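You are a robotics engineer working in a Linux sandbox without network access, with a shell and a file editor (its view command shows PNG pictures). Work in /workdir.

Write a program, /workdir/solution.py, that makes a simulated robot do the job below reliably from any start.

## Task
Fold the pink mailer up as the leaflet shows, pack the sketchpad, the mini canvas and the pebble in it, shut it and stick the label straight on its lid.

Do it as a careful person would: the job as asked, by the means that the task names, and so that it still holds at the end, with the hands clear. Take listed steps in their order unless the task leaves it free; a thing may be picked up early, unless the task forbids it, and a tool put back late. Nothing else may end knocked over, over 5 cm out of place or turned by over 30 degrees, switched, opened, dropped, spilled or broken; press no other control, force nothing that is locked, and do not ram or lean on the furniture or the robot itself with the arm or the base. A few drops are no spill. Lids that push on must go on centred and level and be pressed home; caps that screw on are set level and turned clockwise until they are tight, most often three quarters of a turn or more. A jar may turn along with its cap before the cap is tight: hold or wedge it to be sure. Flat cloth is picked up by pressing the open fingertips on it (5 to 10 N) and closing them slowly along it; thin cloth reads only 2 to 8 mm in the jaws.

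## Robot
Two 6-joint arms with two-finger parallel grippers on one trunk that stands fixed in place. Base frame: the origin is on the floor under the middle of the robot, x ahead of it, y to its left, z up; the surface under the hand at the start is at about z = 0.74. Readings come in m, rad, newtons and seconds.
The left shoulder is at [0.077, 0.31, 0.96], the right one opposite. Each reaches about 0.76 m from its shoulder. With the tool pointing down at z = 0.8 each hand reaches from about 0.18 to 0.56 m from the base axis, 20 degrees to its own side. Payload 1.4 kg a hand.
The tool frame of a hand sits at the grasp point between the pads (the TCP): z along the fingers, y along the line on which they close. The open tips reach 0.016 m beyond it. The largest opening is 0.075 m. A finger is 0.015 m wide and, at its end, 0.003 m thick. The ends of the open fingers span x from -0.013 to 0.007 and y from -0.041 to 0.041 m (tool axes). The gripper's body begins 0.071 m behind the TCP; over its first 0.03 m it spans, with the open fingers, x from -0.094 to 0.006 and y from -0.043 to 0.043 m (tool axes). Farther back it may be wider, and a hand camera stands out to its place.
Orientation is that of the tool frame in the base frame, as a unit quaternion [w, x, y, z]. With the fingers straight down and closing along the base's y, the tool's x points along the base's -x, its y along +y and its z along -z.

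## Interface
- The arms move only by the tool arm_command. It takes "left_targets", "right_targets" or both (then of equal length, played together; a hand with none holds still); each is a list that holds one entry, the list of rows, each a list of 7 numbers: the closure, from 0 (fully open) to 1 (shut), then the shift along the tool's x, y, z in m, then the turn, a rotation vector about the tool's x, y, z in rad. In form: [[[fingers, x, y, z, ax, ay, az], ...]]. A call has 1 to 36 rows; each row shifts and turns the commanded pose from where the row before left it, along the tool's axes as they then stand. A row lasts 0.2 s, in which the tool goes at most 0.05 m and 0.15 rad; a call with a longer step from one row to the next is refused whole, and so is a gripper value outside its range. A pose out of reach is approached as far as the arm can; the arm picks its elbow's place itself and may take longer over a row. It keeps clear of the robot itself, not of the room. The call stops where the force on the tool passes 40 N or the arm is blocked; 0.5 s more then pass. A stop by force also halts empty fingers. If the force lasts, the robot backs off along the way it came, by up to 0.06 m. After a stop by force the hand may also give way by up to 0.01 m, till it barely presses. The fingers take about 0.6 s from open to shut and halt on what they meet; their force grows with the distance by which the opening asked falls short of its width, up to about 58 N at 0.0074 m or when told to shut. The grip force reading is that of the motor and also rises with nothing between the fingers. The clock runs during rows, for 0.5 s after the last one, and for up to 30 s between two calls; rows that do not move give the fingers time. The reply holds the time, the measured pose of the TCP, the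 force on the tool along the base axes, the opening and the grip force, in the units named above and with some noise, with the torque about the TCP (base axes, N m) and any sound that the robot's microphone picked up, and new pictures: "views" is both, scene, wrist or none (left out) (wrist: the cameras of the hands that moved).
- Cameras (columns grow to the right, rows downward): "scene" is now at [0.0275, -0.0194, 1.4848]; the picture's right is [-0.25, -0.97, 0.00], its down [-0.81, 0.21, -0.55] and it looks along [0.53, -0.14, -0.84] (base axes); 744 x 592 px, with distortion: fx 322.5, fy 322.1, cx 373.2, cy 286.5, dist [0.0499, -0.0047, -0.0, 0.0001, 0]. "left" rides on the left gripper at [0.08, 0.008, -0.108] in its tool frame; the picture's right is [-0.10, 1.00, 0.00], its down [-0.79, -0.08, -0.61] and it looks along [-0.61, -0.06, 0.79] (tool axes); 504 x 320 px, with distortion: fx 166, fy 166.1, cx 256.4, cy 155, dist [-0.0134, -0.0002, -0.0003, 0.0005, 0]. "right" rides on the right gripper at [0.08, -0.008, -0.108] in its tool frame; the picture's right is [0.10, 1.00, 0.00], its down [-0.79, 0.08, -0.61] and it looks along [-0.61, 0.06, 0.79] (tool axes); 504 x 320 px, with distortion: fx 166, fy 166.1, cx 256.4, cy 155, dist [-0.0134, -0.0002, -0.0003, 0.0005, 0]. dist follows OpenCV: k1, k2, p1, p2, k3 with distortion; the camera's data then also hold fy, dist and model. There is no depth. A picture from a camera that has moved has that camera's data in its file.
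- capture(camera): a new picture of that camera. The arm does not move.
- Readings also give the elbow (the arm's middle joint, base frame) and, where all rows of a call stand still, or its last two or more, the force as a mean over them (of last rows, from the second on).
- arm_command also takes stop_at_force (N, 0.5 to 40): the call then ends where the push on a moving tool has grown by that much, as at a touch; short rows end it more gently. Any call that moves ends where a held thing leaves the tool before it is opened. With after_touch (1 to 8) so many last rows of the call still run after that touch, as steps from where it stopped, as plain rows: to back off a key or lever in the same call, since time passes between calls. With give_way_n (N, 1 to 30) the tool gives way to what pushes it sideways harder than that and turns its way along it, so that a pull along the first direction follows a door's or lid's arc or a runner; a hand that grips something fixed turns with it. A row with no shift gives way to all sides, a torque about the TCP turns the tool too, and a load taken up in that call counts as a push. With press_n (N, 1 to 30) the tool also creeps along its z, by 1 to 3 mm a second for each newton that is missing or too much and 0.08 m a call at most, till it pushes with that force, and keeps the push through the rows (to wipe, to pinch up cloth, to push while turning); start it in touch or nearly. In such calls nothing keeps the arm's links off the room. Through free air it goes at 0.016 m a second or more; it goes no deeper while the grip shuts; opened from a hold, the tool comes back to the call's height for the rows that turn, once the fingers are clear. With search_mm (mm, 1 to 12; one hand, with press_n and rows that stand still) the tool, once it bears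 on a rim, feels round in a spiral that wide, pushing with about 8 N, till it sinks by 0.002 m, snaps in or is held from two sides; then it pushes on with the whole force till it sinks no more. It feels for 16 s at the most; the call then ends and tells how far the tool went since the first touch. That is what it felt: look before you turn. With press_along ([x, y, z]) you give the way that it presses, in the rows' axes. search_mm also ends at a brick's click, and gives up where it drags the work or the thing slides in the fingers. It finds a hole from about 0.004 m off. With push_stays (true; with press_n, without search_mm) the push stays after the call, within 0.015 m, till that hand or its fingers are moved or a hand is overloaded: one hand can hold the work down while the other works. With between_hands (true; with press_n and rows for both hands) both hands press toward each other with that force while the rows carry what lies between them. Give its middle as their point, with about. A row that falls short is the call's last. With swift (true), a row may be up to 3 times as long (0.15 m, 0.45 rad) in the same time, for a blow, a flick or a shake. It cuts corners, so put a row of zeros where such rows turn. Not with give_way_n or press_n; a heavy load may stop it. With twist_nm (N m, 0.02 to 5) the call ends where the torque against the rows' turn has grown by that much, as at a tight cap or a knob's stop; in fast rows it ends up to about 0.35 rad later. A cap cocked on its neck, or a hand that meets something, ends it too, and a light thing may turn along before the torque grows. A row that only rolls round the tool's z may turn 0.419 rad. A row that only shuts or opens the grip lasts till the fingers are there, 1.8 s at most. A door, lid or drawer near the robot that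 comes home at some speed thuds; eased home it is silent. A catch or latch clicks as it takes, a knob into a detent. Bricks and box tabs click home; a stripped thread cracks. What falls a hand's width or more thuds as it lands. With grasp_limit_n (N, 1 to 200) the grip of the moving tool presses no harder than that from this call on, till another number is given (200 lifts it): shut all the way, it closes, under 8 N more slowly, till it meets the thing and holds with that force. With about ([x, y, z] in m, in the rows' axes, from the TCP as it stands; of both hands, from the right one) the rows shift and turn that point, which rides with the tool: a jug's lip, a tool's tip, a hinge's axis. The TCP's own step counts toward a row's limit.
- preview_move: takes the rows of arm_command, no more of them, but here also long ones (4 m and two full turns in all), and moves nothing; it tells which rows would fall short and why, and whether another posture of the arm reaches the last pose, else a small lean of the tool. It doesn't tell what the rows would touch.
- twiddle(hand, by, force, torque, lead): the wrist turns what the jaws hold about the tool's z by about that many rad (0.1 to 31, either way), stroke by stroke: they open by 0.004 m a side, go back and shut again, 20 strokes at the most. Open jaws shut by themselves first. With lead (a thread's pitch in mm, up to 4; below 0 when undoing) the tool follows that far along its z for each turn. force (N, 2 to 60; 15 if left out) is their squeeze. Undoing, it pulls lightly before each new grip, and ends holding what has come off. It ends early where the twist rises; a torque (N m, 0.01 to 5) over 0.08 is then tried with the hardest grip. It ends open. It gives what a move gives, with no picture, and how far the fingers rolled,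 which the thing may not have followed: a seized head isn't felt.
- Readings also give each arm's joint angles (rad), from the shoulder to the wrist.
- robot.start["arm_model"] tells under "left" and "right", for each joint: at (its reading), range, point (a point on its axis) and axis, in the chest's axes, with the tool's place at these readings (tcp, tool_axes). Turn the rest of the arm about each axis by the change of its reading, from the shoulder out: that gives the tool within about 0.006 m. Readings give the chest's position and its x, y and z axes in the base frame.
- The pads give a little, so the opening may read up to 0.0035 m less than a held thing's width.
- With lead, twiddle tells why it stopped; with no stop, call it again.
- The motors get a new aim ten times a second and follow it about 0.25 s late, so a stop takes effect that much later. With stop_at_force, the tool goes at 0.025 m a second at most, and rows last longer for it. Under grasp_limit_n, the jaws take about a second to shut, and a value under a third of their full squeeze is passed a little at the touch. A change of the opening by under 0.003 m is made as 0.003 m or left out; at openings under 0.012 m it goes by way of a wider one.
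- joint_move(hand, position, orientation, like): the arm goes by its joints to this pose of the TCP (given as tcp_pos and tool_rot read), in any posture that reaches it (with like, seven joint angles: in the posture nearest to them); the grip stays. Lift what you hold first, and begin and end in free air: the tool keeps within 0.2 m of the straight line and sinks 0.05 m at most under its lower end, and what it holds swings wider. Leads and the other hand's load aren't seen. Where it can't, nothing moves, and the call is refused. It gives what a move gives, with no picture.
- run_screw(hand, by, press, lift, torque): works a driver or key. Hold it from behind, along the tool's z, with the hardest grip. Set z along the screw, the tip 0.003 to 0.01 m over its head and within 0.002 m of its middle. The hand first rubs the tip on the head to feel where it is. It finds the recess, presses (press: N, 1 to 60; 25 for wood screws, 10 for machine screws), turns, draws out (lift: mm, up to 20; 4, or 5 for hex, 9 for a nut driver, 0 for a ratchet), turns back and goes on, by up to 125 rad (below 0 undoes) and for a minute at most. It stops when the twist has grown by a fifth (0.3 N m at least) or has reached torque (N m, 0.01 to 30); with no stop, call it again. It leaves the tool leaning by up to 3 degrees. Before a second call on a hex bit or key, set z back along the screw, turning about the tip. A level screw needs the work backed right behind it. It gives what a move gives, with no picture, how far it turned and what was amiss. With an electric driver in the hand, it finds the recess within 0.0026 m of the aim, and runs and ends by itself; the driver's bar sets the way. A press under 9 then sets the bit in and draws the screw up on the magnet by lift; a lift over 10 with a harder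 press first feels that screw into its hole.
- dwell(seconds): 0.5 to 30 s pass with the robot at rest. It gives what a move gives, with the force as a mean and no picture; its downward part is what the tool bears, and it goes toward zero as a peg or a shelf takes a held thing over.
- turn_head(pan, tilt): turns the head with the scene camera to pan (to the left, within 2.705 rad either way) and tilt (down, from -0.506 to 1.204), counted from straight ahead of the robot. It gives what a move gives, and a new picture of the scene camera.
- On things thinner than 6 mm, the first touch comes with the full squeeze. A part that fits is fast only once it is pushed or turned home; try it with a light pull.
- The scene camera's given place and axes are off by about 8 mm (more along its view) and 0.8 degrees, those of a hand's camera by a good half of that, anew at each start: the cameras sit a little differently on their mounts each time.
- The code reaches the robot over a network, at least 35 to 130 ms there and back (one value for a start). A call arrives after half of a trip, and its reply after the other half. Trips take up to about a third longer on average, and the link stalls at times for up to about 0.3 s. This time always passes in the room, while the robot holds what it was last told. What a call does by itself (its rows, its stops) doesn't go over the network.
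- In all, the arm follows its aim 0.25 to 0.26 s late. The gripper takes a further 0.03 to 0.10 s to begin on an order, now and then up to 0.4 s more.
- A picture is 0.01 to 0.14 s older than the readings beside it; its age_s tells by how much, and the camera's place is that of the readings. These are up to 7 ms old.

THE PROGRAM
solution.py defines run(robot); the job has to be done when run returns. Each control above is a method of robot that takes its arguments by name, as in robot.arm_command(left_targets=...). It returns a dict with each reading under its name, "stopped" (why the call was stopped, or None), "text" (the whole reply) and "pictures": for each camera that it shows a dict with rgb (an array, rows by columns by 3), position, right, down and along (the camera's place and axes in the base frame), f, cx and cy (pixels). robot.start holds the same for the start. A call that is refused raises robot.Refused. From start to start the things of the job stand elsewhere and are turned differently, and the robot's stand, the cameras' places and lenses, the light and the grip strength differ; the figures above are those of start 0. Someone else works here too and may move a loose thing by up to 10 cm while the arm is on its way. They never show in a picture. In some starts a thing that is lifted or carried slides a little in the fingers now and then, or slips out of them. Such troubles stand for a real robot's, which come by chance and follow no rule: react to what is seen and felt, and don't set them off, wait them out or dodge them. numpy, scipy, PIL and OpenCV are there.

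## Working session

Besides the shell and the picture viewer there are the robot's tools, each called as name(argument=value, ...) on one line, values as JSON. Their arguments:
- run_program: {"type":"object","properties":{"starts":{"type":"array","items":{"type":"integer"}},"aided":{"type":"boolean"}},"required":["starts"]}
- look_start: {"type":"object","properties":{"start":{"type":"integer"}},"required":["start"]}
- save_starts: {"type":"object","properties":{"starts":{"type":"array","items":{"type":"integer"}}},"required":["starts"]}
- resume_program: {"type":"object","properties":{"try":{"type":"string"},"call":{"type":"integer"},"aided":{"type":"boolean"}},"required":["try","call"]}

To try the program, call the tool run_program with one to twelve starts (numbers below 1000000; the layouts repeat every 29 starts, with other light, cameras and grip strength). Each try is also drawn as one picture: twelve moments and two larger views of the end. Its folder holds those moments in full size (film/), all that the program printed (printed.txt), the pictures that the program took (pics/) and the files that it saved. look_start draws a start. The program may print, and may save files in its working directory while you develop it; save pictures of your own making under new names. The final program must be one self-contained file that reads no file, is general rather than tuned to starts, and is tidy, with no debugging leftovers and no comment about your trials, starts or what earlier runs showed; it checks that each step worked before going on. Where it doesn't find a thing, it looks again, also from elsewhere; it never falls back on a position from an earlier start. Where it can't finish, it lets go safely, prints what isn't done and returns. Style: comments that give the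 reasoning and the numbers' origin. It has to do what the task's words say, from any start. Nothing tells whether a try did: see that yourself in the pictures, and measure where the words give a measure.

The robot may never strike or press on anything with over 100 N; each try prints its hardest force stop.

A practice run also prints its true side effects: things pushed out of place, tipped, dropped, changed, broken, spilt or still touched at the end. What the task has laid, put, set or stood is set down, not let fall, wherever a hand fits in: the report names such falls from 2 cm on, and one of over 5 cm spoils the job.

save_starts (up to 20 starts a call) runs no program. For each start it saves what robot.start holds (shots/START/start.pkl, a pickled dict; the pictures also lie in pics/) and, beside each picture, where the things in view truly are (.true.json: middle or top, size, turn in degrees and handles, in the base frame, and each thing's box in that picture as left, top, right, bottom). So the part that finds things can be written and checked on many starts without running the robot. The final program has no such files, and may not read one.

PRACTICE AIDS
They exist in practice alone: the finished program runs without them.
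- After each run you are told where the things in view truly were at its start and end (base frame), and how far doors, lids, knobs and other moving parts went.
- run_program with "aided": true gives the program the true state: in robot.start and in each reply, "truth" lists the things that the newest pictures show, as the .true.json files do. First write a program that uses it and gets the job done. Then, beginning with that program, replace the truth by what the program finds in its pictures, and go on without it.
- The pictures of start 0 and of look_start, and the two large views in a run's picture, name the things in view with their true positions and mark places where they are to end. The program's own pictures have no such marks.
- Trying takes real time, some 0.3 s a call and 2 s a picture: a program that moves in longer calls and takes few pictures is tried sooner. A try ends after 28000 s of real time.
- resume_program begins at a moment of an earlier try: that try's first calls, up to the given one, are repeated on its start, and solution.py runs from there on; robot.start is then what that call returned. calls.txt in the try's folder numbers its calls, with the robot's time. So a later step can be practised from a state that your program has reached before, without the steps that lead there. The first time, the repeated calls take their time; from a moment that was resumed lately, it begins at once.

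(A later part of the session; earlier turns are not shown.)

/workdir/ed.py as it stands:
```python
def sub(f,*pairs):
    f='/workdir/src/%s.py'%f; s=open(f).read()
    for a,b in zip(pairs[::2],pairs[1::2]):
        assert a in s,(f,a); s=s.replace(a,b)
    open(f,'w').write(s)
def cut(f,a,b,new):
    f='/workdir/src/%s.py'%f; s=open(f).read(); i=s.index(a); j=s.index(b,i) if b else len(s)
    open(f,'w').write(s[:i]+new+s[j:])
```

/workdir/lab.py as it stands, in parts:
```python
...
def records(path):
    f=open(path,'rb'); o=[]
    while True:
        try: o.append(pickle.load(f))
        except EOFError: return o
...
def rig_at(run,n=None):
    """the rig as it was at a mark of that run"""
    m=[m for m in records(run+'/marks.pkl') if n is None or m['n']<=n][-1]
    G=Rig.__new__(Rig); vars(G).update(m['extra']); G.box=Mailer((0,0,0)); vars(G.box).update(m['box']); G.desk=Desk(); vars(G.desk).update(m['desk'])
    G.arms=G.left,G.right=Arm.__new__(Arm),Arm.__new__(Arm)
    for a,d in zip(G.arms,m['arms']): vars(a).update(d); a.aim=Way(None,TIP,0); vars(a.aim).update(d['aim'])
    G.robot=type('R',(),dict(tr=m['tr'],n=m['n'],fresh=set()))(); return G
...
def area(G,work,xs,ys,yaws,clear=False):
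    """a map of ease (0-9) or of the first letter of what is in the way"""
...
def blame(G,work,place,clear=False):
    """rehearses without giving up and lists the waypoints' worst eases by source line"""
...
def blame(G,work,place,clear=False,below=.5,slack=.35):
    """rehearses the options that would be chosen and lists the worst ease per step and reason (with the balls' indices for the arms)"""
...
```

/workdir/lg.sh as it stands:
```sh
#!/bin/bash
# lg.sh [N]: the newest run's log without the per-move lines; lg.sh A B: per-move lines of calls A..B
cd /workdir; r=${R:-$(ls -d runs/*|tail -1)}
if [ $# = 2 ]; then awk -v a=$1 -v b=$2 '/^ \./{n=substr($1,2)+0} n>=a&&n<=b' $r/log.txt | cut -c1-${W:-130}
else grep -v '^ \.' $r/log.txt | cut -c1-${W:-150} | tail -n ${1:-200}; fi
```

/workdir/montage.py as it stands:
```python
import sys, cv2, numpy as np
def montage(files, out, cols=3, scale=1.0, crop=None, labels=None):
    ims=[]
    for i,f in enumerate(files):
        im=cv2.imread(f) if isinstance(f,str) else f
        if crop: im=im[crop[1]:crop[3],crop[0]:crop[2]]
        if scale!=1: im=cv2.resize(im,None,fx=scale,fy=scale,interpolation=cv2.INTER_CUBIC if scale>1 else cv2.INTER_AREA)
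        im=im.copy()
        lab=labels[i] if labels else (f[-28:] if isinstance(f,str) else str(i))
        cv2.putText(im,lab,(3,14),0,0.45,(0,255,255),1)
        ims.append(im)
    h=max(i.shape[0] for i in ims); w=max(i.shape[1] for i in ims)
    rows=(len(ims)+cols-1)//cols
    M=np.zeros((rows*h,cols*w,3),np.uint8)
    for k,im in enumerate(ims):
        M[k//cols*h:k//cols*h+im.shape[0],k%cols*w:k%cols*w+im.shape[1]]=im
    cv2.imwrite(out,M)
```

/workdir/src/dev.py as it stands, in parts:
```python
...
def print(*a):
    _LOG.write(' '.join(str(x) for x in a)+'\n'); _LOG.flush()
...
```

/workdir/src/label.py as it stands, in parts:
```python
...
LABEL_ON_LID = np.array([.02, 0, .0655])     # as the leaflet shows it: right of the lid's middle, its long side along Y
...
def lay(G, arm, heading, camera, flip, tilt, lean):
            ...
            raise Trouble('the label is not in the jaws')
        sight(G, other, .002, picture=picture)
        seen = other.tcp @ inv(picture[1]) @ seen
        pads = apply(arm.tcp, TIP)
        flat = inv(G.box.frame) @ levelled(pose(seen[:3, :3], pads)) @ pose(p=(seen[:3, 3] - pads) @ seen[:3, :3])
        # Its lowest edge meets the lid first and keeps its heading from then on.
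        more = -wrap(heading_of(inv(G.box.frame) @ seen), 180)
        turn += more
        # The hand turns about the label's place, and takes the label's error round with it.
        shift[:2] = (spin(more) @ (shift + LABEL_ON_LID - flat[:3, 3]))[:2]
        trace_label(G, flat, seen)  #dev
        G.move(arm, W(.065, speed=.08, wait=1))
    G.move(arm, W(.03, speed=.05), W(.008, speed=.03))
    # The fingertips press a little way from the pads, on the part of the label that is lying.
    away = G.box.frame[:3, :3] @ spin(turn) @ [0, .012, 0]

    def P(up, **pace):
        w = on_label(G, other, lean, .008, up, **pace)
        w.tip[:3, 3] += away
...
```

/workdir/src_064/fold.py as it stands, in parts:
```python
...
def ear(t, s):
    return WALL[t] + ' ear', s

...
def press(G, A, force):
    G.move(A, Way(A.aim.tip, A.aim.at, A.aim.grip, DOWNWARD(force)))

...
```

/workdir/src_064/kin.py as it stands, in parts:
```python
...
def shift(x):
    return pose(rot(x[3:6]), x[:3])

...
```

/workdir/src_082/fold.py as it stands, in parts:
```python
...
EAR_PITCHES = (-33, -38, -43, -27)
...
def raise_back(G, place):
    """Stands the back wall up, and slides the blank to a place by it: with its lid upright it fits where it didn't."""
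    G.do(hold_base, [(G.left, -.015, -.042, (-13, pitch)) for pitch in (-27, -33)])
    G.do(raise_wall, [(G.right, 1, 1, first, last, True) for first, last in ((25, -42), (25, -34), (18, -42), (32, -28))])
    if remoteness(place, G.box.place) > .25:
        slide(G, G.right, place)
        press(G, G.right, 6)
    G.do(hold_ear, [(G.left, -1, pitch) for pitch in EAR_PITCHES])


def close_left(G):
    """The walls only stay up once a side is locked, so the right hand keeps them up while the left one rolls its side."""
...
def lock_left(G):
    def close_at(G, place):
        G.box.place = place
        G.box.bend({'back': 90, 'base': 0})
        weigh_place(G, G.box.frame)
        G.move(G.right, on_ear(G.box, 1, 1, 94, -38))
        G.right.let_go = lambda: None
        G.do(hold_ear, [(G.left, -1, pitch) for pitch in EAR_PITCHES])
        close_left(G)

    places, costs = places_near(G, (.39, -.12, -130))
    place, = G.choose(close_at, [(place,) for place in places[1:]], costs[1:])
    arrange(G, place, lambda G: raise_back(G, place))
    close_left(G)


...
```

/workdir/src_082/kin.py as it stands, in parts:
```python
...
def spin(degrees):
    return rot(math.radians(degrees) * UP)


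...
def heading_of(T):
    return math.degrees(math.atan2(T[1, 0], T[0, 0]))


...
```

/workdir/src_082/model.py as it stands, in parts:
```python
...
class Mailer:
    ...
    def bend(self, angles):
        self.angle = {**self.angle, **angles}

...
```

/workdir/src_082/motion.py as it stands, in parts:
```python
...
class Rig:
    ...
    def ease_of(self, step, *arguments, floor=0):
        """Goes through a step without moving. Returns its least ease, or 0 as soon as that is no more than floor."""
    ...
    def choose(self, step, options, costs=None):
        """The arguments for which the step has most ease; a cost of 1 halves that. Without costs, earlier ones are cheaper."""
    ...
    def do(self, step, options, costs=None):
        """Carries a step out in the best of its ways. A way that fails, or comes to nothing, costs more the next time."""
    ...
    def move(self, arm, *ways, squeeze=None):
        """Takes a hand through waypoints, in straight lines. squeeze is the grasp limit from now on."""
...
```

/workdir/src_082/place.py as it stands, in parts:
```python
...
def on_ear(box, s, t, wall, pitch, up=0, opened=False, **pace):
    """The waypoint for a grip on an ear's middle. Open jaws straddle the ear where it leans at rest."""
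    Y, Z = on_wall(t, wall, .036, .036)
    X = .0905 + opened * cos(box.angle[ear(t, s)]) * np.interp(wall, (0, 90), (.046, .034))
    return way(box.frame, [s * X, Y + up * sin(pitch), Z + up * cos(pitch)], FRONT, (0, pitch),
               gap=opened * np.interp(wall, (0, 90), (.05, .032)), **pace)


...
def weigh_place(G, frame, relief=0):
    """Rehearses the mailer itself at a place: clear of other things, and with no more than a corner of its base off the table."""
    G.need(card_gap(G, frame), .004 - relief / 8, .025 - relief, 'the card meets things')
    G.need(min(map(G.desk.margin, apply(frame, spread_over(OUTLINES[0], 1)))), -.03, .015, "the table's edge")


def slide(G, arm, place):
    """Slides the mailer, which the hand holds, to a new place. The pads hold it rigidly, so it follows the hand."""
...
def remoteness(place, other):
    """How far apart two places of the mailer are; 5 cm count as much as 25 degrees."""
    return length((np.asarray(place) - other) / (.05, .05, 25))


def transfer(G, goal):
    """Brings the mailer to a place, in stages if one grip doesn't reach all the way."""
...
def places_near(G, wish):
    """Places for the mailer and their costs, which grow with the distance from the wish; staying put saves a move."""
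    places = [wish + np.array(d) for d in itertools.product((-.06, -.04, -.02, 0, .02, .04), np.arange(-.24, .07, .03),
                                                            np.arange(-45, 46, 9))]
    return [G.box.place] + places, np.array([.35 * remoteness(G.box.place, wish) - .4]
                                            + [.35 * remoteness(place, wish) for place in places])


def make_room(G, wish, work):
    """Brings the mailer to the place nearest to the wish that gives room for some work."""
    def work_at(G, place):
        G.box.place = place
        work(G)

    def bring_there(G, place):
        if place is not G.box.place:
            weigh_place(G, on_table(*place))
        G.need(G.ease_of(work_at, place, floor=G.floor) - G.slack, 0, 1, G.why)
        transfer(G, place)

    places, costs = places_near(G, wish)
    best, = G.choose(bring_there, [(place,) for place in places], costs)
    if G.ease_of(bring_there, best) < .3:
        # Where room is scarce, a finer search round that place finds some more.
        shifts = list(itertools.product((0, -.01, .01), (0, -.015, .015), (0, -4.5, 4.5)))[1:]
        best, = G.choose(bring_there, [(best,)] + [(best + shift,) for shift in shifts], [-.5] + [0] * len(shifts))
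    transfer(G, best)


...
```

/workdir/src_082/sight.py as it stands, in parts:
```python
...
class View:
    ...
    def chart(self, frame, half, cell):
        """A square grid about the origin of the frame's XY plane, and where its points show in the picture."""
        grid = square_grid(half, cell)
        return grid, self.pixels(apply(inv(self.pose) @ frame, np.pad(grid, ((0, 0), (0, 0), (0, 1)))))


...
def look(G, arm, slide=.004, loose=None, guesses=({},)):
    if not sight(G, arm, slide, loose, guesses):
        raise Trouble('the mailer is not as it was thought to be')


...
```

```bash
cd /workdir && cat > e.py <<'E'
from ed import *
sub('label','''        # The hand turns about the label's place, and takes the label's error round with it.
        shift[:2] = (spin(more) @ (shift + LABEL_ON_LID - flat[:3, 3]))[:2]
''','''        # The hand turns about the label's place, and takes the label's error round with it. That edge drags by 3 mm.
        shift[:2] = (spin(more) @ (shift + LABEL_ON_LID - flat[:3, 3]) + spin(turn + heading) @ [0, .003, 0])[:2]
''')
E
python3 e.py; R=runs/082_start33 W=140 ./lg.sh 300 | awk '/raising the front/{p=1} p' | head -60; python3 - <<'E'
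import cv2,numpy as np,glob
f=sorted(glob.glob('/workdir/runs/082_start33/film/*'))
a=[cv2.imread(x) for x in (f[0],f[-3])]
print(f,a[0].shape)
cv2.imwrite('/workdir/m1.png',np.hstack([cv2.resize(x,None,fx=600/x.shape[1],fy=600/x.shape[1],interpolation=cv2.INTER_AREA) for x in a]))
E
```

```text
== raising the front wall | call 120 t 296 real 350 [426 -244 -75]
> bring_there (0.425 -0.2 -80) ease 0.89 the trunk 
> drag R 1 1 -8 (0.425 -0.2 -80) 
look122 r  211/29 dm[0 -2 -1] d[-1 -2 -0] h[-0 0 -0]0.1 back=-1(-0) Rbe=87(88)
look127 r  208/32 dm[1 -1 0] d[2 -1 -0] h[0 -0 0]0.0 back=-1(0) Rbe=87(88)
> raise_wall R 1 -1 -25 25 0 ease 0.89 a joint ends 
look129 r  295/47 dm[1 -3 0] d[-0 -1 -0] h[-0 0 -0]0.1 front=-0(0) Rfe=88(86)
stroke Lo=27 front=50 dm[-1 2 1] 
look135 r  237/56 dm[1 -2 -0] d[0 -0 0] h[-0 0 -0]0.1 front=17(17) Rfe=88(86)
stroke front=67 dm[-2 2 0] 
look140 r  280/55 dm[1 -1 0] d[-2 1 0] h[-0 -0 -0]0.1 front=29(29) Rfe=88(86)
stroke front=79 dm[-2 2 1] 
look145 r  290/50 dm[1 -1 -0] d[-1 1 1] h[0 -0 0]0.0 front=36(35) Rfe=88(86)
stroke front=86 dm[-2 2 0] 
look151 r  332/43 dm[-0 0 0] d[-3 3 1] h[0 -0 -0]0.0 front=41(40) Rfe=88(86)
== locking the left side | call 151 t 345 real 419 [421 -202 -78]
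> close_at (0.41 -0.15 -121) ease -0.11 other things SLACK
> bring_there (0.41 -0.15 -121) ease -0.07 the card meets things SLACK
> bring_there (0.42 -0.15 -121) ease 0.09 the card meets things 
> drag R 1 1 -8 (0.42 -0.176 -99.3) ease 0.93 the table's edge 
look153 r  210/25 dm[-0 1 0] d[0 0 0] h[-0 -0 0]0.0 back=-1(-0) Rbe=87(88)
look158 r  219/30 dm[1 -1 -0] d[-2 1 1] h[-0 0 0]0.1 back=-1(0) Rbe=87(88)
> drag R 1 1 -8 (0.42 -0.176 -110) ease 0.63 the table's edge 
look160 r  220/29 dm[0 -1 -0] d[-0 -0 0] h[-0 -0 -0]0.1 back=-1(0) Rbe=87(88)
look165 r  221/26 dm[1 -1 0] d[-0 -0 1] h[0 -0 0]0.0 back=-1(-0) Rbe=87(88)
> drag R 1 1 -8 (0.42 -0.176 -115) ease 0.50 the table's edge 
look167 r  218/27 dm[0 -1 0] d[-0 0 0] h[-0 -0 -0]0.0 back=-1(-0) Rbe=87(88)
look172 r  225/20 dm[1 -2 0] d[-1 1 1] h[0 0 0]0.0 back=-1(-0) Rbe=87(88)
> hold_base L -0.015 -0.042 (-13 -27) 
> raise_wall R 1 1 18 -42 1 ease 0.08 the other arm 
look178 r  215/27 dm[1 -1 0] d[-0 -0 -0] h[0 0 -0]0.1 back=-1(-0) Rbe=87(88)
stroke back=59 dm[-1 1 -0] 
look188 r  130/52 dm[1 -2 0] d[0 -2 -0] h[-0 0 0]0.0 back=19(20) Rbe=87(88)
stroke back=79 dm[-1 2 -0] 
look196 r  135/47 dm[-0 -2 0] d[-1 0 -0] h[-0 0 0]0.1 back=32(32) Rbe=87(88)
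stroke back=91 dm[1 2 -2] 
> hold_ear L -1 -33 
look209 l BAD 151/91 dm[15 1 -5] d[-12 -0 5] h[1 0 2]0.3 front=41 back=86 lid=1 Lbe=87(88) Lo=25 Rbe=87(95)
locking the left side: the mailer is not as it was thought to be
== looking round | call 209 t 450 real 573 [415 -150 -121]
look222 s  386/15 dm[-14 7 -1] d[1 -0 0] h[0 1 1]0.0 base=42 front=41(38) back=41 Lfe=88 Lbe=87 Lo=27 Lt=46 Li=14 Lw=-1 Rfe=88(86) Rbe=87(88
> overview R 0.346 -0.27 -20 
look224 r  261/54 dm[-13 7 -0] d[0 0 0] h[1 -0 -0]0.3 
look225 r  285/44 dm[-14 7 -0] d[-1 0 0] h[-0 -0 0]0.0 base=42 front=38(38) back=42(42) Lfe=88(87) Lbe=89 Lo=28 Lt=46 Li=14 Lw=-1 Rfe=85(86)
== locking the left side | call 225 t 477 real 607 [396 -150 -116]
> close_at (0.41 -0.12 -130) ease -0.13 other things SLACK
locking the left side: no room to bring there: the table's edge
== looking round | call 225 t 477 real 623 [396 -150 -116]
look227 s  401/17 dm[-14 7 -0] d[1 -0 -0] h[0 0 1]0.0 base=42 front=38(38) back=41 Lfe=88 Lbe=87 Lo=28 Lt=46 Li=14 Lw=-1 Rfe=85(86) Rbe=86(8
> overview R 0.346 -0.27 -20 
look229 r  284/55 dm[-13 6 -0] d[0 -0 0] h[0 -0 0]0.2 
look230 r  286/50 dm[-14 7 -0] d[-0 0 -0] h[-0 -0 0]0.0 base=42 front=38(38) back=42(42) Lfe=88(87) Lbe=89 Lo=29 Lt=45 Li=13 Lw=-1 Rfe=84(86
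== locking the left side | call 230 t 503 real 652 [396 -150 -116]
> close_at (0.43 -0.15 -121) ease -0.12 the other arm SLACK
locking the left side: no room to bring there: out of reach
== looking round | call 230 t 503 real 666 [396 -150 -116]
look232 s  397/14 dm[-12 6 -0] d[3 -1 -0] h[0 2 1]0.1 base=41 front=37(38) back=40 Lfe=87 Lbe=88 Lo=28 Lt=46 Li=14 Lw=-2 Rfe=84(86) Rbe=86(8
> overview R 0.348 -0.271 -20 
look234 r  294/50 dm[-12 6 -0] d[0 -0 0] h[0 -0 0]0.3 
look235 r  300/50 dm[-13 6 -0] d[-1 0 -0] h[-0 -0 0]0.0 base=42 front=38(38) back=41(42) Lfe=88(87) Lbe=89 Lo=29 Lt=45 Li=13 Lw=-1 Rfe=84(86
['/workdir/runs/082_start33/film/00_0s.png', '/workdir/runs/082_start33/film/01_21s.png', '/workdir/runs/082_start33/film/02_57s.png', '/workdir/runs/082_start33/film/03_85s.png', '/workdir/runs/082_start33/film/04_113s.png', '/workdir/runs/082_start33/film/05_148s.png', '/workdir/runs/082_start33/film/06_199s.png', '/workdir/runs/082_start33/film/07_251s.png', '/workdir/runs/082_start33/film/08_321s.png', '/workdir/runs/082_start33/film/09_411s.png', '/workdir/runs/082_start33/film/10_498s.png', '/workdir/runs/082_start33/film/11_568s.png'] (400, 640, 3)
```

View /workdir/m1.png

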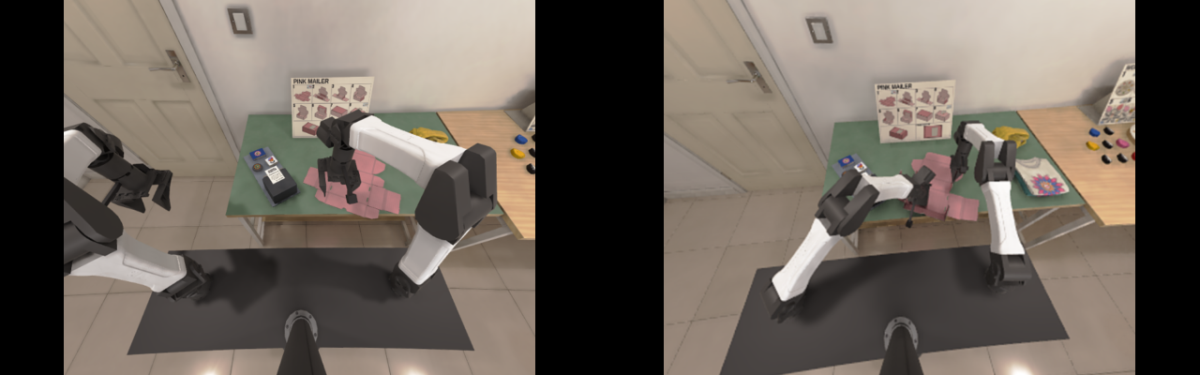

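```bash
cd /workdir && R=runs/082_start33 W=120 ./lg.sh 196 210 | head -24; python3 - <<'E'
from lab import *
r='runs/082_start33'
last=None
for n,_,_,d in records(r+'/rec.pkl'):
    for t in d.get('truth') or []:
        if t['name']=='pink mailer' and 185<n<226: print(n,t['centre'],t['yaw'],t.get('tilt'))
G=rig_at(r,151); print(G.desk.outline, G.desk.things['label'][:3,3], heading_of(G.desk.things['label']))
cv2.imwrite('m1.png',np.hstack([cv2.imread(r+'/look209.jpg'),cv2.resize(cv2.imread(r+'/chart.png'),(720,480),interpolation=cv2.INTER_NEAREST)]))
E
```

```text
 .198 r [89 69 53] e [-2 -2 2] [0 0 0] F [0 -1 1] g2.1/50 
 .200 l [-15 -41 94] e [-0 1 0] [0 -0 -0] F [1 1 1] g0.0/37 
 .201 l [-531 -442 231] e [1 1 1] [0 0 0] F [-0 1 -1] g0.0/37 
 .202 r [89 18 36] e [-1 -4 -0] [-1 0 0] F [-1 1 4] g2.1/50 
stroke back=91 dm[1 2 -2] 
 .204 r [90 21 36] e [-1 -1 -0] [0 0 0] F [1 -2 3] g2.1/50 
 .205 r [70 -6 40] e [-3 3 3] [1 0 -0] F [1 1 0] g2.1/50 
 .206 r [92 16 36] e [-1 -2 -0] [-0 0 -0] F [0 2 4] g2.1/50 
> hold_ear L -1 -33 
 .208 l [-92 -16 98] e [1 -1 1] [0 0 -0] F [-0 -2 0] g31.8/0 
look209 l BAD 151/91 dm[15 1 -5] d[-12 -0 5] h[1 0 2]0.3 front=41 back=86 lid=1 Lbe=87(88) Lo=25 Rbe=87(95)
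locking the left side: the mailer is not as it was thought to be
== looking round | call 209 t 450 real 573 [415 -150 -121]
186 [0.42, -0.174, 0.741] -114.0 0
187 [0.42, -0.174, 0.741] -114.0 0
188 [0.42, -0.174, 0.741] -114.0 0
189 [0.42, -0.174, 0.741] -114.0 0
190 [0.42, -0.174, 0.741] -114.0 0
191 [0.42, -0.174, 0.741] -114.0 0
192 [0.42, -0.174, 0.741] -114.0 0
193 [0.42, -0.174, 0.741] -114.0 0
194 [0.42, -0.174, 0.741] -114.0 0
195 [0.42, -0.174, 0.741] -114.0 0
196 [0.42, -0.174, 0.741] -114.0 0
197 [0.42, -0.174, 0.741] -114.0 0
198 [0.42, -0.174, 0.741] -114.0 0
199 [0.42, -0.174, 0.741] -114.0 0
200 [0.42, -0.174, 0.742] -114.0 0
201 [0.421, -0.173, 0.742] -114.0 0
202 [0.421, -0.174, 0.742] -116.0 1
203 [0.421, -0.174, 0.742] -116.0 1
204 [0.423, -0.175, 0.742] -116.0 0
205 [0.402, -0.152, 0.743] -115.0 1
206 [0.4, -0.151, 0.742] -116.0 0
207 [0.4, -0.151, 0.742] -116.0 0
208 [0.4, -0.151, 0.742] -116.0 0
209 [0.4, -0.151, 0.742] -116.0 0
210 [0.4, -0.151, 0.742] -116.0 0
211 [0.4, -0.151, 0.742] -116.0 0
212 [0.4, -0.151, 0.742] -116.0 0
213 [0.411, -0.157, 0.782] -117.0 43
214 [0.411, -0.157, 0.782] -117.0 43
215 [0.41, -0.157, 0.781] -116.0 42
216 [0.41, -0.157, 0.781] -116.0 42
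217 [0.41, -0.157, 0.781] -116.0 42
218 [0.41, -0.157, 0.781] -116.0 42
219 [0.41, -0.157, 0.781] -116.0 42
220 [0.41, -0.157, 0.781] -116.0 42
221 [0.41, -0.157, 0.781] -116.0 42
222 [0.41, -0.157, 0.781] -116.0 42
223 [0.41, -0.157, 0.781] -116.0 42
224 [0.41, -0.157, 0.781] -116.0 42
225 [0.41, -0.157, 0.781] -116.0 42
[[ 1.03  0.31]
 [ 1.02  0.32]
 [ 0.34  0.32]
 [ 0.34 -0.64]
 [ 0.35 -0.77]
 [ 0.57 -0.88]
 [ 1.02 -0.88]
 [ 1.03 -0.87]] [0.49 0.11 0.82] 121.38100882792256
```

View /workdir/m1.png

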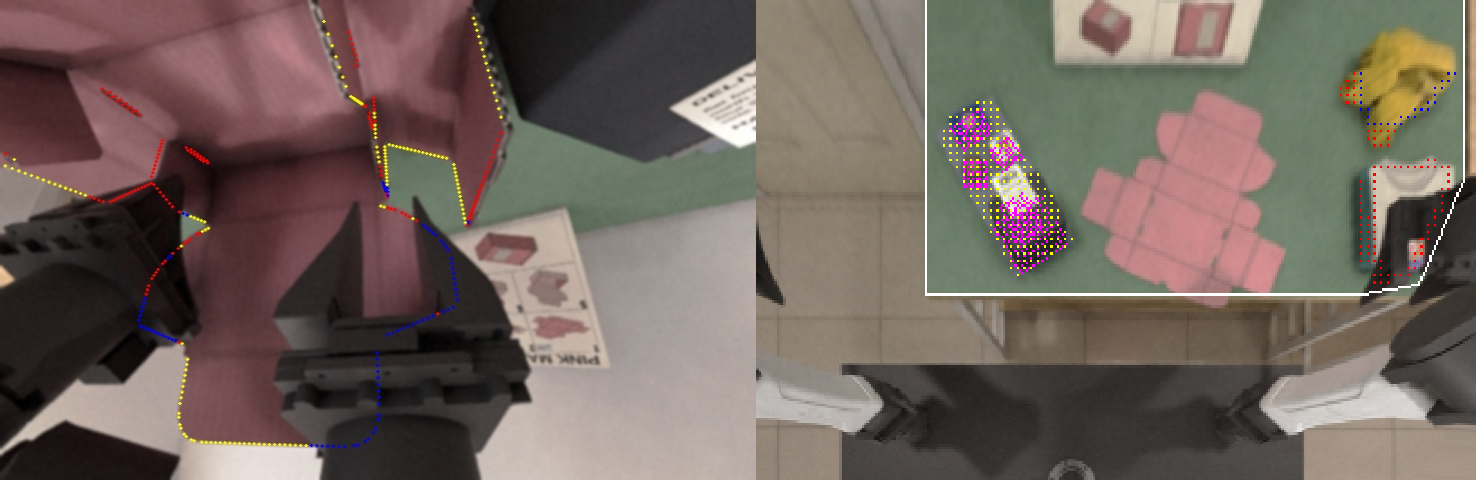

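```bash
cd /workdir && sed -n 130,337p src/sight.py
```

```text
def borders(view, uv, normal, reach):
    """How far along each normal (px) the nearest place lies where pink ends; nan if there is none within reach."""
    offsets = np.arange(-reach - 2, reach + 2.5, .5)
    line = uv[:, None] + offsets[:, None] * normal[:, None]
    magenta, hue = view.sample(view.magenta, line), view.sample(view.hue, line)
    fall = magenta[:, 2:-6] - magenta[:, 6:-2]
    before, after = hue[:, :-8], np.minimum(hue[:, 6:-2], hue[:, 8:])
    peak = np.zeros_like(fall, bool)
    peak[:, 1:-1] = (fall[:, 1:-1] >= fall[:, :-2]) & (fall[:, 1:-1] > fall[:, 2:])
    good = peak & (before > PINK) & (after < .62 * before) & (fall > 8) & view.holds(line[:, 4:-4])
    best = np.where(good, abs(offsets[4:-4]), np.inf).argmin(axis=1).clip(1, fall.shape[1] - 2)
    rows = np.arange(len(uv))
    a, b, c = (fall[rows, best + k] for k in (-1, 0, 1))
    return np.where(good[rows, best], offsets[4 + best] + .25 * (a - c) / np.minimum(a - 2 * b + c, -1e-6), np.nan)


def align(view, poses_for, sigma):
    """Finds the changes, of spread sigma, that lay the model's edges on the picture's, from coarse to fine.

    poses_for(changes) gives the panels' poses in the camera's frame.
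    """
    x, count = np.zeros(len(sigma)), len(sigma)
    for reach in (28, 28, 20, 14, 9, 6, 4, 3):
        keep, place, normal, outline = edges_in_view(view, poses_for(x))
        if len(keep) < 20:
            return Fit(x, np.diag(sigma ** 2), 0, 0)

        def image(x):
            return view.pixels(each(poses_for(x)[EDGE_PANEL[keep]], place))

        uv = image(x)
        gap = borders(view, uv, normal, reach)
        seen = np.isfinite(gap)
        J = np.column_stack([100 * ((image(x + .01 * d) - uv) * normal).sum(axis=1) for d in np.diag(sigma)])[seen]
        step, scale = np.zeros(count), reach / 2
        for _ in range(6):
            weight = 1 / (1 + ((gap[seen] - J @ step) / scale) ** 2) ** 2 / (4 * scale ** 2 + 1)
            H = J.T @ (weight[:, None] * J) + np.eye(count)
            step = np.linalg.solve(H, J.T @ (weight * gap[seen]) - x / sigma)
            scale = max(.8 * scale, .7)
        x = x + step * sigma
    hits = np.zeros(len(keep), bool)
    hits[seen] = abs(gap[seen] - J @ step) < 1.3
    # Where neither pink nor the green table lies on the card's side of an edge, an arm hides it.
    hue = view.sample(view.hue, (image(x) - 1.5 * normal)[None])[0]
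    misses = (~hits & ((hue > PINK) | (hue < GREEN))) * np.where(outline, 1, .3)
    INFO[hits.sum(), misses.sum()] = image(x), hits, misses  #dev
    return Fit(x, np.linalg.inv(H) * np.outer(sigma, sigma), hits.sum(), misses.sum())


def cover(view, poses):
    """Pink pixels less green ones within the model's silhouette."""
    mask = np.zeros(view.hue.shape, np.uint8)
    for T, outline in zip(poses, OUTLINES):
        ring = view.pixels(around(outline, .02) @ T[:3, :2].T + T[:3, 3])
        cv2.fillPoly(mask, [np.round(4 * ring).astype(np.int32)], 1, shift=2)
    hue = view.hue[mask > 0]
    return (hue > PINK).sum() - (hue < GREEN).sum()


def snap(view, picture, image, outward, spread, reaches, lead=(0, 0)):
    """Finds the changes, of that spread, that lay an outline where a picture's value falls most steeply.

    image(changes) gives the outline's pixels. The search goes along their normals, at first from `lead` beside them.
    Also returns the share of the outline that has found an edge.
    """
    x, lead = np.zeros(len(spread)), np.asarray(lead)
    for reach in reaches:
        uv, offsets = image(x), np.arange(-reach, reach + .05, .1)
        line = (uv + lead)[:, None] + offsets[:, None] * outward[:, None]
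        fall = view.sample(picture, line - .7 * outward[:, None]) - view.sample(picture, line + .7 * outward[:, None])
        gap = offsets[fall.argmax(axis=1)]
        weight = (fall.max(axis=1) > 6) * view.holds(uv) / (1 + (2.5 * gap / reach) ** 2) ** 2
        J = np.column_stack([100 * ((image(x + .01 * d) - uv) * outward).sum(axis=1) for d in np.diag(spread)])
        x = x + spread * np.linalg.solve(J.T @ (weight[:, None] * J) + np.eye(len(x)), J.T @ (weight * (gap + outward @ lead)) - x / spread)
        lead = np.zeros(2)
    return x, (weight > .5).mean()


# A finger's last 20 mm as its camera sees it: x, distance from the pad's plane, z (mm), and the samples on each stretch.
FINGER = np.array([(-20, .7, -1), (-4, .3, 14.5), (6.5, .25, 16), (6.5, 3.1, 16), (6.5, 6.8, -4)]) / 1000
FINGER_SAMPLES = (8, 5, 3, 10)


def mount_error(view, tool, opening):
    """The shift of a camera on its hand that lays the fingers' outline on its picture; None if that doesn't show well."""
    place, along = [], []
    for side in (-1, 1):
        points = FINGER * [1, side, 1] + [0, side * opening / 2, 0]
        for a, b, count in zip(points, points[1:], FINGER_SAMPLES):
            place += [a + u * (b - a) for u in (np.arange(count) + .5) / count]
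            along += [side * unit(b - a)] * count
    place, along, to_camera = np.array(place), np.array(along), inv(view.pose) @ tool

    def image(shift):
        return view.pixels(apply(to_camera, place - shift))

    normal = normals(image(-.001 * along) - image(0))
    # A coarse search over shifts of the picture comes first, since the mount may be off by more than a fingertip's width.
    light, shifts = np.log(view.grey + 10), square_grid(10, .5).reshape(-1, 2)
    uv = image(0) + shifts[:, None]
    coarse = shifts[np.minimum(view.sample(light, uv + normal) - view.sample(light, uv - normal), .3).sum(axis=1).argmax()]
    shift, share = snap(view, -view.grey, image, normal, np.full(3, .016), [2.5] * 4, coarse)
    return shift if share > .9 else None


def take_picture(G, arm, towards=None):
    """A view from a hand, or (arm None) from the head turned towards a place, with the camera where it really is.

    Also returns the pose of what carries the camera, and the camera's mount on that.
    """
    if arm is None:
        x, y = towards[:2]
        tilt = min(1.15, math.atan2(1.48 - TABLE, math.hypot(x, y)))
        view = View(G.call('turn_head', pan=math.atan2(y, x), tilt=tilt)['pictures']['scene'])
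        carrier, mount = view.pose @ G.head_error, np.eye(4)
    else:
        view = View(G.call('capture', camera=arm.side)['pictures'][arm.side])
        read = view.pose @ inv(arm.mount)
        if arm.opening > .03 and len(arm.mount_errors) < 5 and not arm.load:
            error = mount_error(view, read, arm.opening)
            arm.mount_errors += [] if error is None else [error]
        carrier = read @ inv(linkage(arm.s, arm.q).tool) @ arm.tcp
        mount = pose(p=np.median(arm.mount_errors or [np.zeros(3)], axis=0)) @ arm.mount
    view.pose = carrier @ mount
    return view, carrier, mount


def fit_mailer(box, view, carrier, mount, root, loose, guesses):
    """Fits the carrier's error and the mailer's place (together root times the first nine changes), and the angles.

    loose gives the spread of the angles that are in doubt. Of the guesses for them, the one that fits best wins.
    """
    sigma = np.r_[np.ones(9), [loose.get(name, .1 if name == 'base' else 1.5) for name in NAMES]]
    results = []
    for guess in guesses:
        angles = np.array([guess.get(name, box.angle[name]) for name in NAMES], float)
        folded = functools.lru_cache(maxsize=4)(lambda change: panel_poses(angles + change))

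        def poses_for(x):
            change = root @ x[:9]
            return inv(carrier @ nudge(change) @ mount) @ on_table(*box.place + change[6:]) @ folded(tuple(x[9:]))

        fit = align(view, poses_for, sigma)
        score = fit.hits - fit.misses + cover(view, poses_for(fit.change)) / 15
        results.append((score, fit, angles + fit.change[9:]))
    return max(results, key=lambda result: result[0])[1:]


# What the pictures keep up to date, by its spread at the start: for each arm the joints' offsets and what these leave
# unexplained at the hand, the head camera's error, and the mailer's place. The hand's part wanders between pictures.
DOUBT = np.array(([.008] * 3 + [.07, .035, .045] + [.002] * 3 + [.006] * 3) * 2 + [.008] * 3 + [.015] * 3 + [.02, .02, 5])
WANDER = np.array([.0007] * 3 + [.003] * 3)


def sight(G, arm, slide=.004, loose=None, guesses=({},), picture=None):
    """One step of a Kalman filter: a picture of the mailer corrects the robot's errors, the place and the angles.

    slide is how far the mailer may have moved since the last one. Returns whether the model could be laid on it.
    """
    if G.rehearsing:
        return True
    if FAKE: return True  #dev
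    view, carrier, mount = picture or take_picture(G, arm, G.box.place)
    J, noise = np.zeros((9, len(DOUBT))), np.zeros(len(DOUBT))
    J[6:, 30:], noise[30:] = np.eye(3), (slide, slide, 400 * slide)
    if arm:
        k = 12 * G.arms.index(arm)
        J[:6, k:k + 6] = np.kron(np.eye(2), carrier[:3, :3].T) @ arm.sensitivity()
        J[:6, k + 6:k + 12], noise[k + 6:k + 12] = np.eye(6), WANDER
    else:
        J[:6, 24:30] = np.eye(6)
    G.doubt = G.doubt + np.diag(noise ** 2)
    best = None
    for widen in (0, 4):
        doubt = G.doubt + np.diag((widen * noise) ** 2)
        root = np.linalg.cholesky(J @ doubt @ J.T)
        fit, angles = fit_mailer(G.box, view, carrier, mount, root, loose or {}, guesses)
        if best is None or fit.hits - fit.misses > best[0].hits - best[0].misses + 10:
            best = fit, angles, doubt, root
        if fit.hits > 4 * fit.misses:
            break
    fit, angles, doubt, root = best
    good = fit.hits > max(50, 15 + 1.6 * fit.misses)
    if good:
        gain = doubt @ J.T @ np.linalg.inv(root.T)
        change = gain @ fit.change[:9]
        G.doubt = doubt - gain @ (np.eye(9) - fit.doubt[:9, :9]) @ gain.T
        G.left.correct(change[:12])
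        G.right.correct(change[12:24])
        G.head_error = G.head_error @ nudge(change[24:30])
        G.box.place = G.box.place + change[30:]
        G.box.bend(dict(zip(NAMES, angles)))
    trace_look(G, arm, view, fit, loose or {}, good, root @ fit.change[:9])  #dev
    return good


def look(G, arm, slide=.004, loose=None, guesses=({},)):
    if not sight(G, arm, slide, loose, guesses):
        raise Trouble('the mailer is not as it was thought to be')


def check(G, arm, slide=.004):
    """Looks how the last move has left the creases; a rehearsal takes it that they are as they should be."""
    box = G.box
    box.bend(box.guesses[0])
    look(G, arm, slide, box.loose, box.guesses)
    box.expect({})
```

```bash
cd /workdir && sed -n 175,226p src/fold.py; grep -n "def find_mailer" -A42 src/desk.py
```

```text
    G.move(arm, V(outer, outer + 10, .045, .04), V(outer, outer + 8, .036, .012, speed=.08, wait=1))
    G.move(arm, G.trimmed(arm, V(outer, outer + 6, .036, -.001, speed=.04)))
    G.clasp(arm, 0, 30)
    G.move(arm, *[V(outer + u * (12 - outer), outer + 6 + u * (84 + lean - outer), CARD, -.001 * (1 - u), 5 * u, grip=0, turn=.5)
                  for u in (.25, .5, .75, 1)])
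    G.say('bend', arm)  #dev
    G.move(arm, V(24, 108, CARD, force=3, grip=0), V(24, 92, CARD, grip=0, turn=.5), V(24, 92, .035), V(24, 80, .04, .1, wait=1),
           squeeze=HARD)
    check(G, arm, .008)


def hook_left(G):
    G.do(hold_base, [(G.right, X, 0, (lean, pitch)) for X, lean in ((.04, 15), (.065, 30)) for pitch in PITCHES[:4]])
    G.do(hook_flap, [(G.left, -1, pitch) for pitch in PITCHES])
    G.release(G.right)


def crease_side(G, s, arms):
    G.do(crease_top, [(arm, s, pitch, lean) for arm in arms for lean in (32, 26) for pitch in (-8, -15, -22, -30)])


# ------------------------------------------------------------------------------------------- the front and back walls

def raise_wall(G, arm, s, t, first, last, keep):
    """Bends a wall up by its ear in strokes, in each of which the hand's pitch goes from first to last.

    With keep, the hand stays on the ear with the wall upright; else the wall is left resting at about 45 degrees.
    """
    box, name, W = G.box, WALL[t], functools.partial(on_ear, G.box, s, t)
    loose = {name: 6, ear(t, s): 6}

    def V(angle, *height_and_jaws, **pace):
        return W(angle, first - t * (angle - start), *height_and_jaws, **pace)

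    G.jump(arm, W(box.angle[name], -5, .06, True, wait=1))
    look(G, arm, loose=loose)
    G.move(arm, W(box.angle[name], first / 2, .035, True))
    for stroke in range(5):
        start = box.angle[name]
        bend = min(98, start + abs(last - first))
        # The card lags the hand by some 4 degrees, and the lid's weight takes 4 from where the back wall rests.
        rest = max(start, rest_after(bend - 4) - 4 * (t > 0))
        box.expect(loose, {name: rest})
        G.move(arm, V(start, 0, True, speed=.08), V(start, wait=1))
        confirm_grip(G, arm, 'the ear')
        final = keep and bend > 88
        if final:
            # The other hand has kept the blank from rocking between the strokes, and has to be gone before this one.
            G.release(G.other(arm))
            G.park(G.other(arm))
        G.move(arm, *[V(a, push=downward(6), turn=.5) for a in np.linspace(start, bend, 5)[1:]])
        G.say('stroke', arm)  #dev
227:def find_mailer(G, turn):
228-    """Finds the mailer with the head camera, the arms aside; if it doesn't show, the head looks elsewhere."""
229-    for arm in G.arms:
230-        G.park(arm)
231-    if FAKE: return fake_survey(G)  #dev
232-    for towards in (G.box.place, (.45, -.35), (.45, .05), (.3, -.15)):
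233-        picture = take_picture(G, None, towards)
234-        if sight(G, None, .001, G.box.loose, locate(G, picture[0], turn)[:6], picture):
235-            return
236-    raise Trouble('the mailer is not to be seen')
237-
238-
239-def survey(G):
240-    """Finds the mailer, shows it to both hands, which ties their cameras to the head's, and charts the table."""
241-    find_mailer(G, 180)
242-    x, y, _ = G.box.place
243-    for arm in G.arms:
244-        G.do(overview, [(arm, x - dx, y - arm.s * dy, lean * -arm.s) for dy in (.05, .15, .25, .35) for dx in (0, .06)
245-                        for lean in (0, 25)])
246-    G.park(G.right)
247-    if FAKE: return  #dev
248-    for towards in ((.5, -.05), (.45, .2), (.35, 0)):
249-        view, *_ = take_picture(G, None, towards)
250-        if all(find_on_table(G, view, name) for name in KINDS):
251-            G.desk.board = G.desk.things['label'] @ pose(p=[0, -.069, 0])
252-            return chart_table(G, view)
253-    raise Trouble('the label and the three things are not all to be seen')
```

```bash
cd /workdir && cat > an11.py <<'E'
from lab import *
import lab
lab.FAKE=True
G=rig_at('runs/082_start33',151)
def work(G):
    G.box.bend({'back': 90, 'base': 0})
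    G.move(G.right, on_ear(G.box, 1, 1, 94, -38))
    G.right.let_go = lambda: None
    G.do(hold_ear, [(G.left, -1, pitch) for pitch in EAR_PITCHES])
    close_left(G)
G.box.bend({'back': 90, 'base': 0})
G.slack=.35
t=time.time()
area(G,work,[.39,.40,.41,.42,.43,.44],np.arange(-.21,-.08,.015),[-100,-107,-114,-121,-128,-135,-142])
print(time.time()-t)
G.slack=0
for p in [(.41,-.15,-121),(.42,-.165,-121),(.42,-.165,-114),(.43,-.18,-114)]: blame(G,work,p)
E
python3 an11.py
```

```text
yaw x=0.39    x=0.40    x=0.41    x=0.42    x=0.43    x=0.44    y -0.21 -0.09000000000000011
-100 mmmmmmmmm mmmmmmmmm mmmmmmmmm mmmmmmmmm mmmmmmmmm mmmmmmmmm
-107 mmmmmmm00 mmmmmmm00 mmmmmmm00 mmmmmmm00 mmmmmmmm0 mmmmmmmm0
-114 mmmm00000 mmmm00000 mmmm00100 mmmm00000 mmmm00000 mmmmm0000
-121 m00000000 m00101000 m00120000 m00111000 mo0120000 moo122110
-128 eeeeeeeee 1o1111100 ooo222100 oooo32000 ooooooo10 ooooooooo
-135 eeeeeeeee ooooooooo ooooooooo roooooooo rrroooooo rrrrroooo
-142 eeeeeeeee rrrrroooo rrrrrrrro rrrrrrrrr rrrrrrrrr rrrrrrrrr
30.407060146331787Traceback (most recent call last):
  File "/workdir/an11.py", line 17, in <module>
    for p in [(.41,-.15,-121),(.42,-.165,-121),(.42,-.165,-114),(.43,-.18,-114)]: blame(G,work,p)
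                                                                                  ~~~~~^^^^^^^^^^
  File "/workdir/lab.py", line 120, in blame
    try: G.ease_of(at)
         ~~~~~~~~~^^^^
  File "lab_src", line 554, in ease_of
  File "/workdir/lab.py", line 119, in at
    G.box.place=np.array(place,float); weigh_place(G,G.box.frame); work(G)
                                                                   ~~~~^^^
  File "/workdir/an11.py", line 7, in work
    G.move(G.right, on_ear(G.box, 1, 1, 94, -38))
    ~~~~~~^^^^^^^^^^^^^^^^^^^^^^^^^^^^^^^^^^^^^^^
  File "lab_src", line 653, in move
  File "/workdir/lab.py", line 106, in w
    weigh(S,arm,x)
    ~~~~~^^^^^^^^^
  File "lab_src", line 615, in weigh
  File "/workdir/lab.py", line 96, in n
    e=(room-least)/(plenty-least); fr=[f for f in traceback.extract_stack() if f.filename=='lab_src' and f.name not in('move','weigh','jump','travel','need','do','ease_of','choose')][-1]
                                      ~~~~~~~~~~~~~~~~~~~~~~~~~~~~~~~~~~~~~~~~~~~~~~~~~~~~~~~~~~~~~~~~~~~~~~~~~~~~~~~~~~~~~~~~~~~~~~~~~~~~~~~~~~~~~~~~~~~~~~~~~~~~~~~~~~~~~~~~~~~~~~~~^^^^
IndexError: list index out of range
```

```bash
cd /workdir && sed -i "s/fr=\[f for f in traceback.extract_stack() if f.filename=='lab_src' and/fr=[f for f in traceback.extract_stack() if/" lab.py && sed -i "s/f.name not in('move',/f.name not in('n','w','move',/" lab.py && sed -i 's/^area.*//' an11.py && sed -i 's/^for p in .*/for p in [(.41,-.15,-121),(.42,-.15,-128),(.42,-.135,-121),(.42,-.15,-114),(.40,-.15,-128)]: blame(G,work,p)/' an11.py && python3 an11.py
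```

```text
4.76837158203125e-07
(0.41, -0.15, -121) things -0.07 ; edge 0.14 ; 
 > hold_ear L -1 -33: 
 > capture R 1 3: arm 0.02 r[91 -47 65]077; arm 0.04 r[91 -21 62]077; mailer -0.11 r[91 1 62]; 
 > roll_side L -1 -19 36 16: arm 0.10 l[-91 22 37]077; things -0.02 l[-173 -15 85]; things -0.11 l[-169 -15 13]; things -0.09 l[-136 -15 75]; arm 0.10 l[-59 -15 33]067; arm -0.05 l[-61 -15 18]077; arm 0.17 l[-90 -15 14]067; arm 0.17 l[-90 -15 16]067; arm 0.17 l[-90 -15 16]067; arm 0.02 l[-90 -15 45]077; arm 0.46 l[-86 -15 69]077;
(0.42, -0.15, -128) edge 0.25 ; 
 > hold_ear L -1 -33: 
 > capture R 1 3: arm 0.09 r[91 -47 65]077; arm 0.10 r[91 -21 62]077; mailer 0.21 r[91 1 62]; 
 > roll_side L -1 -19 36 16: arm 0.12 l[-91 22 37]077; reach -0.04 l[-173 -15 85]; things -0.01 l[-169 -15 13]; reach 0.43 l[-136 -15 75]; arm 0.03 l[-59 -15 33]067; arm -0.04 l[-61 -15 18]067; arm 0.16 l[-90 -15 14]067; arm 0.16 l[-90 -15 16]067; arm 0.16 l[-90 -15 16]067; arm 0.04 l[-90 -15 45]077; arm 0.30 l[-86 -15 78]173; arm 0.18 l[-86 -15 90]173; reach 0.40 l[-98 -15 118];
(0.42, -0.135, -121) things 0.03 ; edge 0.37 ; 
 > hold_ear L -1 -33: 
 > capture R 1 3: arm 0.04 r[91 -47 65]077; arm 0.07 r[91 -21 62]077; mailer -0.04 r[91 1 62]; 
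 > roll_side L -1 -19 36 16: arm 0.10 l[-91 22 37]077; things 0.07 l[-173 -15 85]; things -0.17 l[-169 -15 13]; things -0.14 l[-136 -15 75]; arm 0.08 l[-59 -15 33]067; arm -0.05 l[-61 -15 18]077; arm 0.17 l[-90 -15 14]067; arm 0.17 l[-90 -15 16]067; arm 0.17 l[-90 -15 16]067; arm 0.02 l[-90 -15 45]077; arm 0.48 l[-86 -15 78]173; arm 0.39 l[-86 -15 90]173;
(0.42, -0.15, -114) things 0.02 ; 
 > hold_ear L -1 -33: 
 > capture R 1 6: arm 0.35 r[91 -47 65]077; arm 0.40 r[91 -21 62]077; mailer -0.34 r[91 -21 62]; 
 > roll_side L -1 -25 36 16: arm 0.38 l[-90 22 37]077; things 0.05 l[-173 -15 85]; things -0.27 l[-169 -15 13]; things -0.20 l[-136 -15 75]; arm 0.28 l[-61 -15 18]077; arm 0.35 l[-90 -15 45]077; mailer 0.34 r[91 -1 62];
(0.4, -0.15, -128) things 0.09 ; edge -0.20 ; 
 > hold_ear L -1 -33: 
 > capture R 1 3: arm 0.09 r[91 -47 65]077; arm 0.09 r[91 -21 62]077; mailer 0.27 r[91 -21 62]; 
 > roll_side L -1 -19 36 16: arm 0.12 l[-90 22 37]077; things 0.37 l[-173 -15 85]; things 0.01 l[-169 -15 13]; things 0.39 l[-136 -15 75]; arm 0.05 l[-59 -15 33]067; arm -0.04 l[-61 -15 18]067; arm 0.17 l[-90 -15 14]067; arm 0.17 l[-90 -15 16]067; arm 0.17 l[-90 -15 16]067; arm 0.04 l[-90 -15 45]077; arm 0.30 l[-86 -15 78]173; arm 0.17 l[-86 -15 90]173; arm 0.49 r[91 -1 62]037;
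```

```bash
cd /workdir && cat > e.py <<'E'
from ed import *
sub('place','''def make_room(G, wish, work):
''','''def best_place(G, wish, step):
    """The place near the wish at which a step, which takes it as its argument, has most ease."""
    places, costs = places_near(G, wish)
    best, = G.choose(step, [(place,) for place in places], costs)
    if G.ease_of(step, best) < .3:
        # Where room is scarce, a finer search round that place finds some more.
        shifts = list(itertools.product((0, -.01, .01), (0, -.015, .015), (0, -4.5, 4.5)))[1:]
        best, = G.choose(step, [(best,)] + [(best + shift,) for shift in shifts], [-.5] + [0] * len(shifts))
    return best


def make_room(G, wish, work):
''','''    places, costs = places_near(G, wish)
    best, = G.choose(bring_there, [(place,) for place in places], costs)
    if G.ease_of(bring_there, best) < .3:
        # Where room is scarce, a finer search round that place finds some more.
        shifts = list(itertools.product((0, -.01, .01), (0, -.015, .015), (0, -4.5, 4.5)))[1:]
        best, = G.choose(bring_there, [(best,)] + [(best + shift,) for shift in shifts], [-.5] + [0] * len(shifts))
    transfer(G, best)
''','''    transfer(G, best_place(G, wish, bring_there))
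''')
sub('fold','''    if remoteness(place, G.box.place) > .25:
        slide(G, G.right, place)
        press(G, G.right, 6)
''','''    for near in (.25, .18, .22):
        if remoteness(place, G.box.place) < near:
            break
        # The ear's crease is upright now, so the blank swings about it and may lag by 10 degrees.
        slide(G, G.right, place)
        press(G, G.right, 6)
        look(G, G.right, .012, {'back': 3, ear(1, 1): 8, ('outer', 1): 4, ('outer', -1): 4})
''','''    places, costs = places_near(G, (.39, -.12, -130))
    place, = G.choose(close_at, [(place,) for place in places[1:]], costs[1:])
''','''    place = best_place(G, (.39, -.12, -130), close_at)
''')
E
python3 e.py; cat > an11.py <<'E'
from lab import *
import lab
lab.FAKE=True
for n in (151,225):
    G=rig_at('runs/082_start33',n)
    def close_at(G,place):
        G.box.place=place
        G.box.bend({'back': 90, 'base': 0})
        weigh_place(G, G.box.frame)
        G.move(G.right, on_ear(G.box, 1, 1, 94, -38))
        G.right.let_go = lambda: None
        G.do(hold_ear, [(G.left, -1, pitch) for pitch in EAR_PITCHES])
        close_left(G)
    t=time.time(); place=best_place(G,(.39,-.12,-130),close_at); print(n,place,time.time()-t)
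    G.slack=.35
    print(G.ease_of(lambda G:raise_back(G,place)),G.why)
    area(G,lambda G:raise_back(G,place),[.39,.40,.41,.42,.43,.44],np.arange(-.21,-.08,.015),[-100,-107,-114,-121,-128])
    G.slack=0
blame(G,lambda G:raise_back(G,place),G.box.place)
E
python3 an11.py; grep -n "def hold_base" -A18 src/fold.py
```

```text
> close_at (0.41 -0.15 -121) ease -0.11 other things SLACK
> close_at (0.41 -0.15 -121) ease -0.11 other things SLACK
151 [   0.41   -0.15 -121.  ] 11.585752248764038
0 out of reach
yaw x=0.39    x=0.40    x=0.41    x=0.42    x=0.43    x=0.44    y -0.21 -0.09000000000000011
-100 ttttttttt 011110rrt rrrrrrrrr rrrrrrrrr rrrrrrrrr rrrrrrrrr
-107 2221100tt 222222222 222222222 rrrrrrrrr rrrrrrrrr rrrrrrrrr
-114 111111111 222222222 222222222 222222221 222222222 rrrrr000r
-121 000000000 222222222 222222222 222242222 222222222 222222222
-128 eeeeeeeee 111111111 222222222 222222222 222222222 222222222
> close_at (0.41 -0.12 -130) ease -0.13 other things SLACK
> close_at (0.41 -0.12 -130) ease -0.13 other things SLACK
225 [   0.41   -0.12 -130.  ] 14.287572145462036
0 out of reach
yaw x=0.39    x=0.40    x=0.41    x=0.42    x=0.43    x=0.44    y -0.21 -0.09000000000000011
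-100 rrrrrrrrr rrrrrrrrr rrrrrrrrr rrrrrrrrr rrrrrrrrr rrrrrrrrr
-107 rrrrrrrrr rrrrrrrrr rrrrrrrrr rrrrrrrrr rrrrrrrrr rrrrrrrrr
-114 rrrrrrrrr rrrrrrrrr rrrrrrrrr rrrrrrrrr rrrrrrrrr rrrrrrrrr
-121 rrrrrrrrr rrrrrrrrr rrrrrrrrr rrrrrrrrr rrrrrrrrr rrrrrrrrr
-128 eeeeeeeee rrrrrrrrr rrrrrrrrr rrrrrrrrr rrrrrrrrr rrrrrrrrr
[   0.4    -0.15 -116.4 ] edge -0.07 ; 
 > hold_base L -0.015 -0.042 (-13 -27): reach -45.59 l[-15 47 137]; ends -1.71 l[-15 47 137]; reach -45.59 l[-15 -5 80]; ends -1.03 l[-15 -5 80]; 
 > raise_wall R 1 1 18 -42 1: things -0.08 r[91 18 32]; 
 > hold_ear L -1 -33:
131:def hold_base(G, arm, X, Y, lean):
132-    """Presses the base on the table, after bringing it down if the blank has rocked back onto its lid."""
133-    def W(up, base=0, **pace):
134-        return way(G.box.frame @ pose(rot([-math.radians(base), 0, 0]), [0, .059, 0]), [X, Y - .059, .004 + up], FRONT, lean, gap=0, **pace)
135-
136-    base = G.box.angle['base']
137-    G.jump(arm, W(.09, base))
138-    G.move(arm, *[W(.012, a, speed=.1, turn=.4) for a in np.linspace(base, 0, 1 + round(abs(base) / 12))], W(0, speed=.04),
139-           W(0, push=downward(16)))
140-    G.box.bend({'base': 0})
141-    arm.let_go = lambda: G.move(arm, W(.005), W(.09))
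142-
143-
144-def hook_flap(G, arm, s, pitch):
145-    """Gets a finger under the side flap's lifted edge and swings the flap up past upright; it then rests at 44 degrees."""
146-    def W(u, Z, lean, **pace):
147-        return way(G.box.frame, [s * (.0931 + u), 0, Z + .008 * abs(sin(pitch))], FRONT, (s * lean, pitch), (s, 0, 0), .035, **pace)
148-
149-    G.jump(arm, W(.15, .075, 40, wait=1))
```

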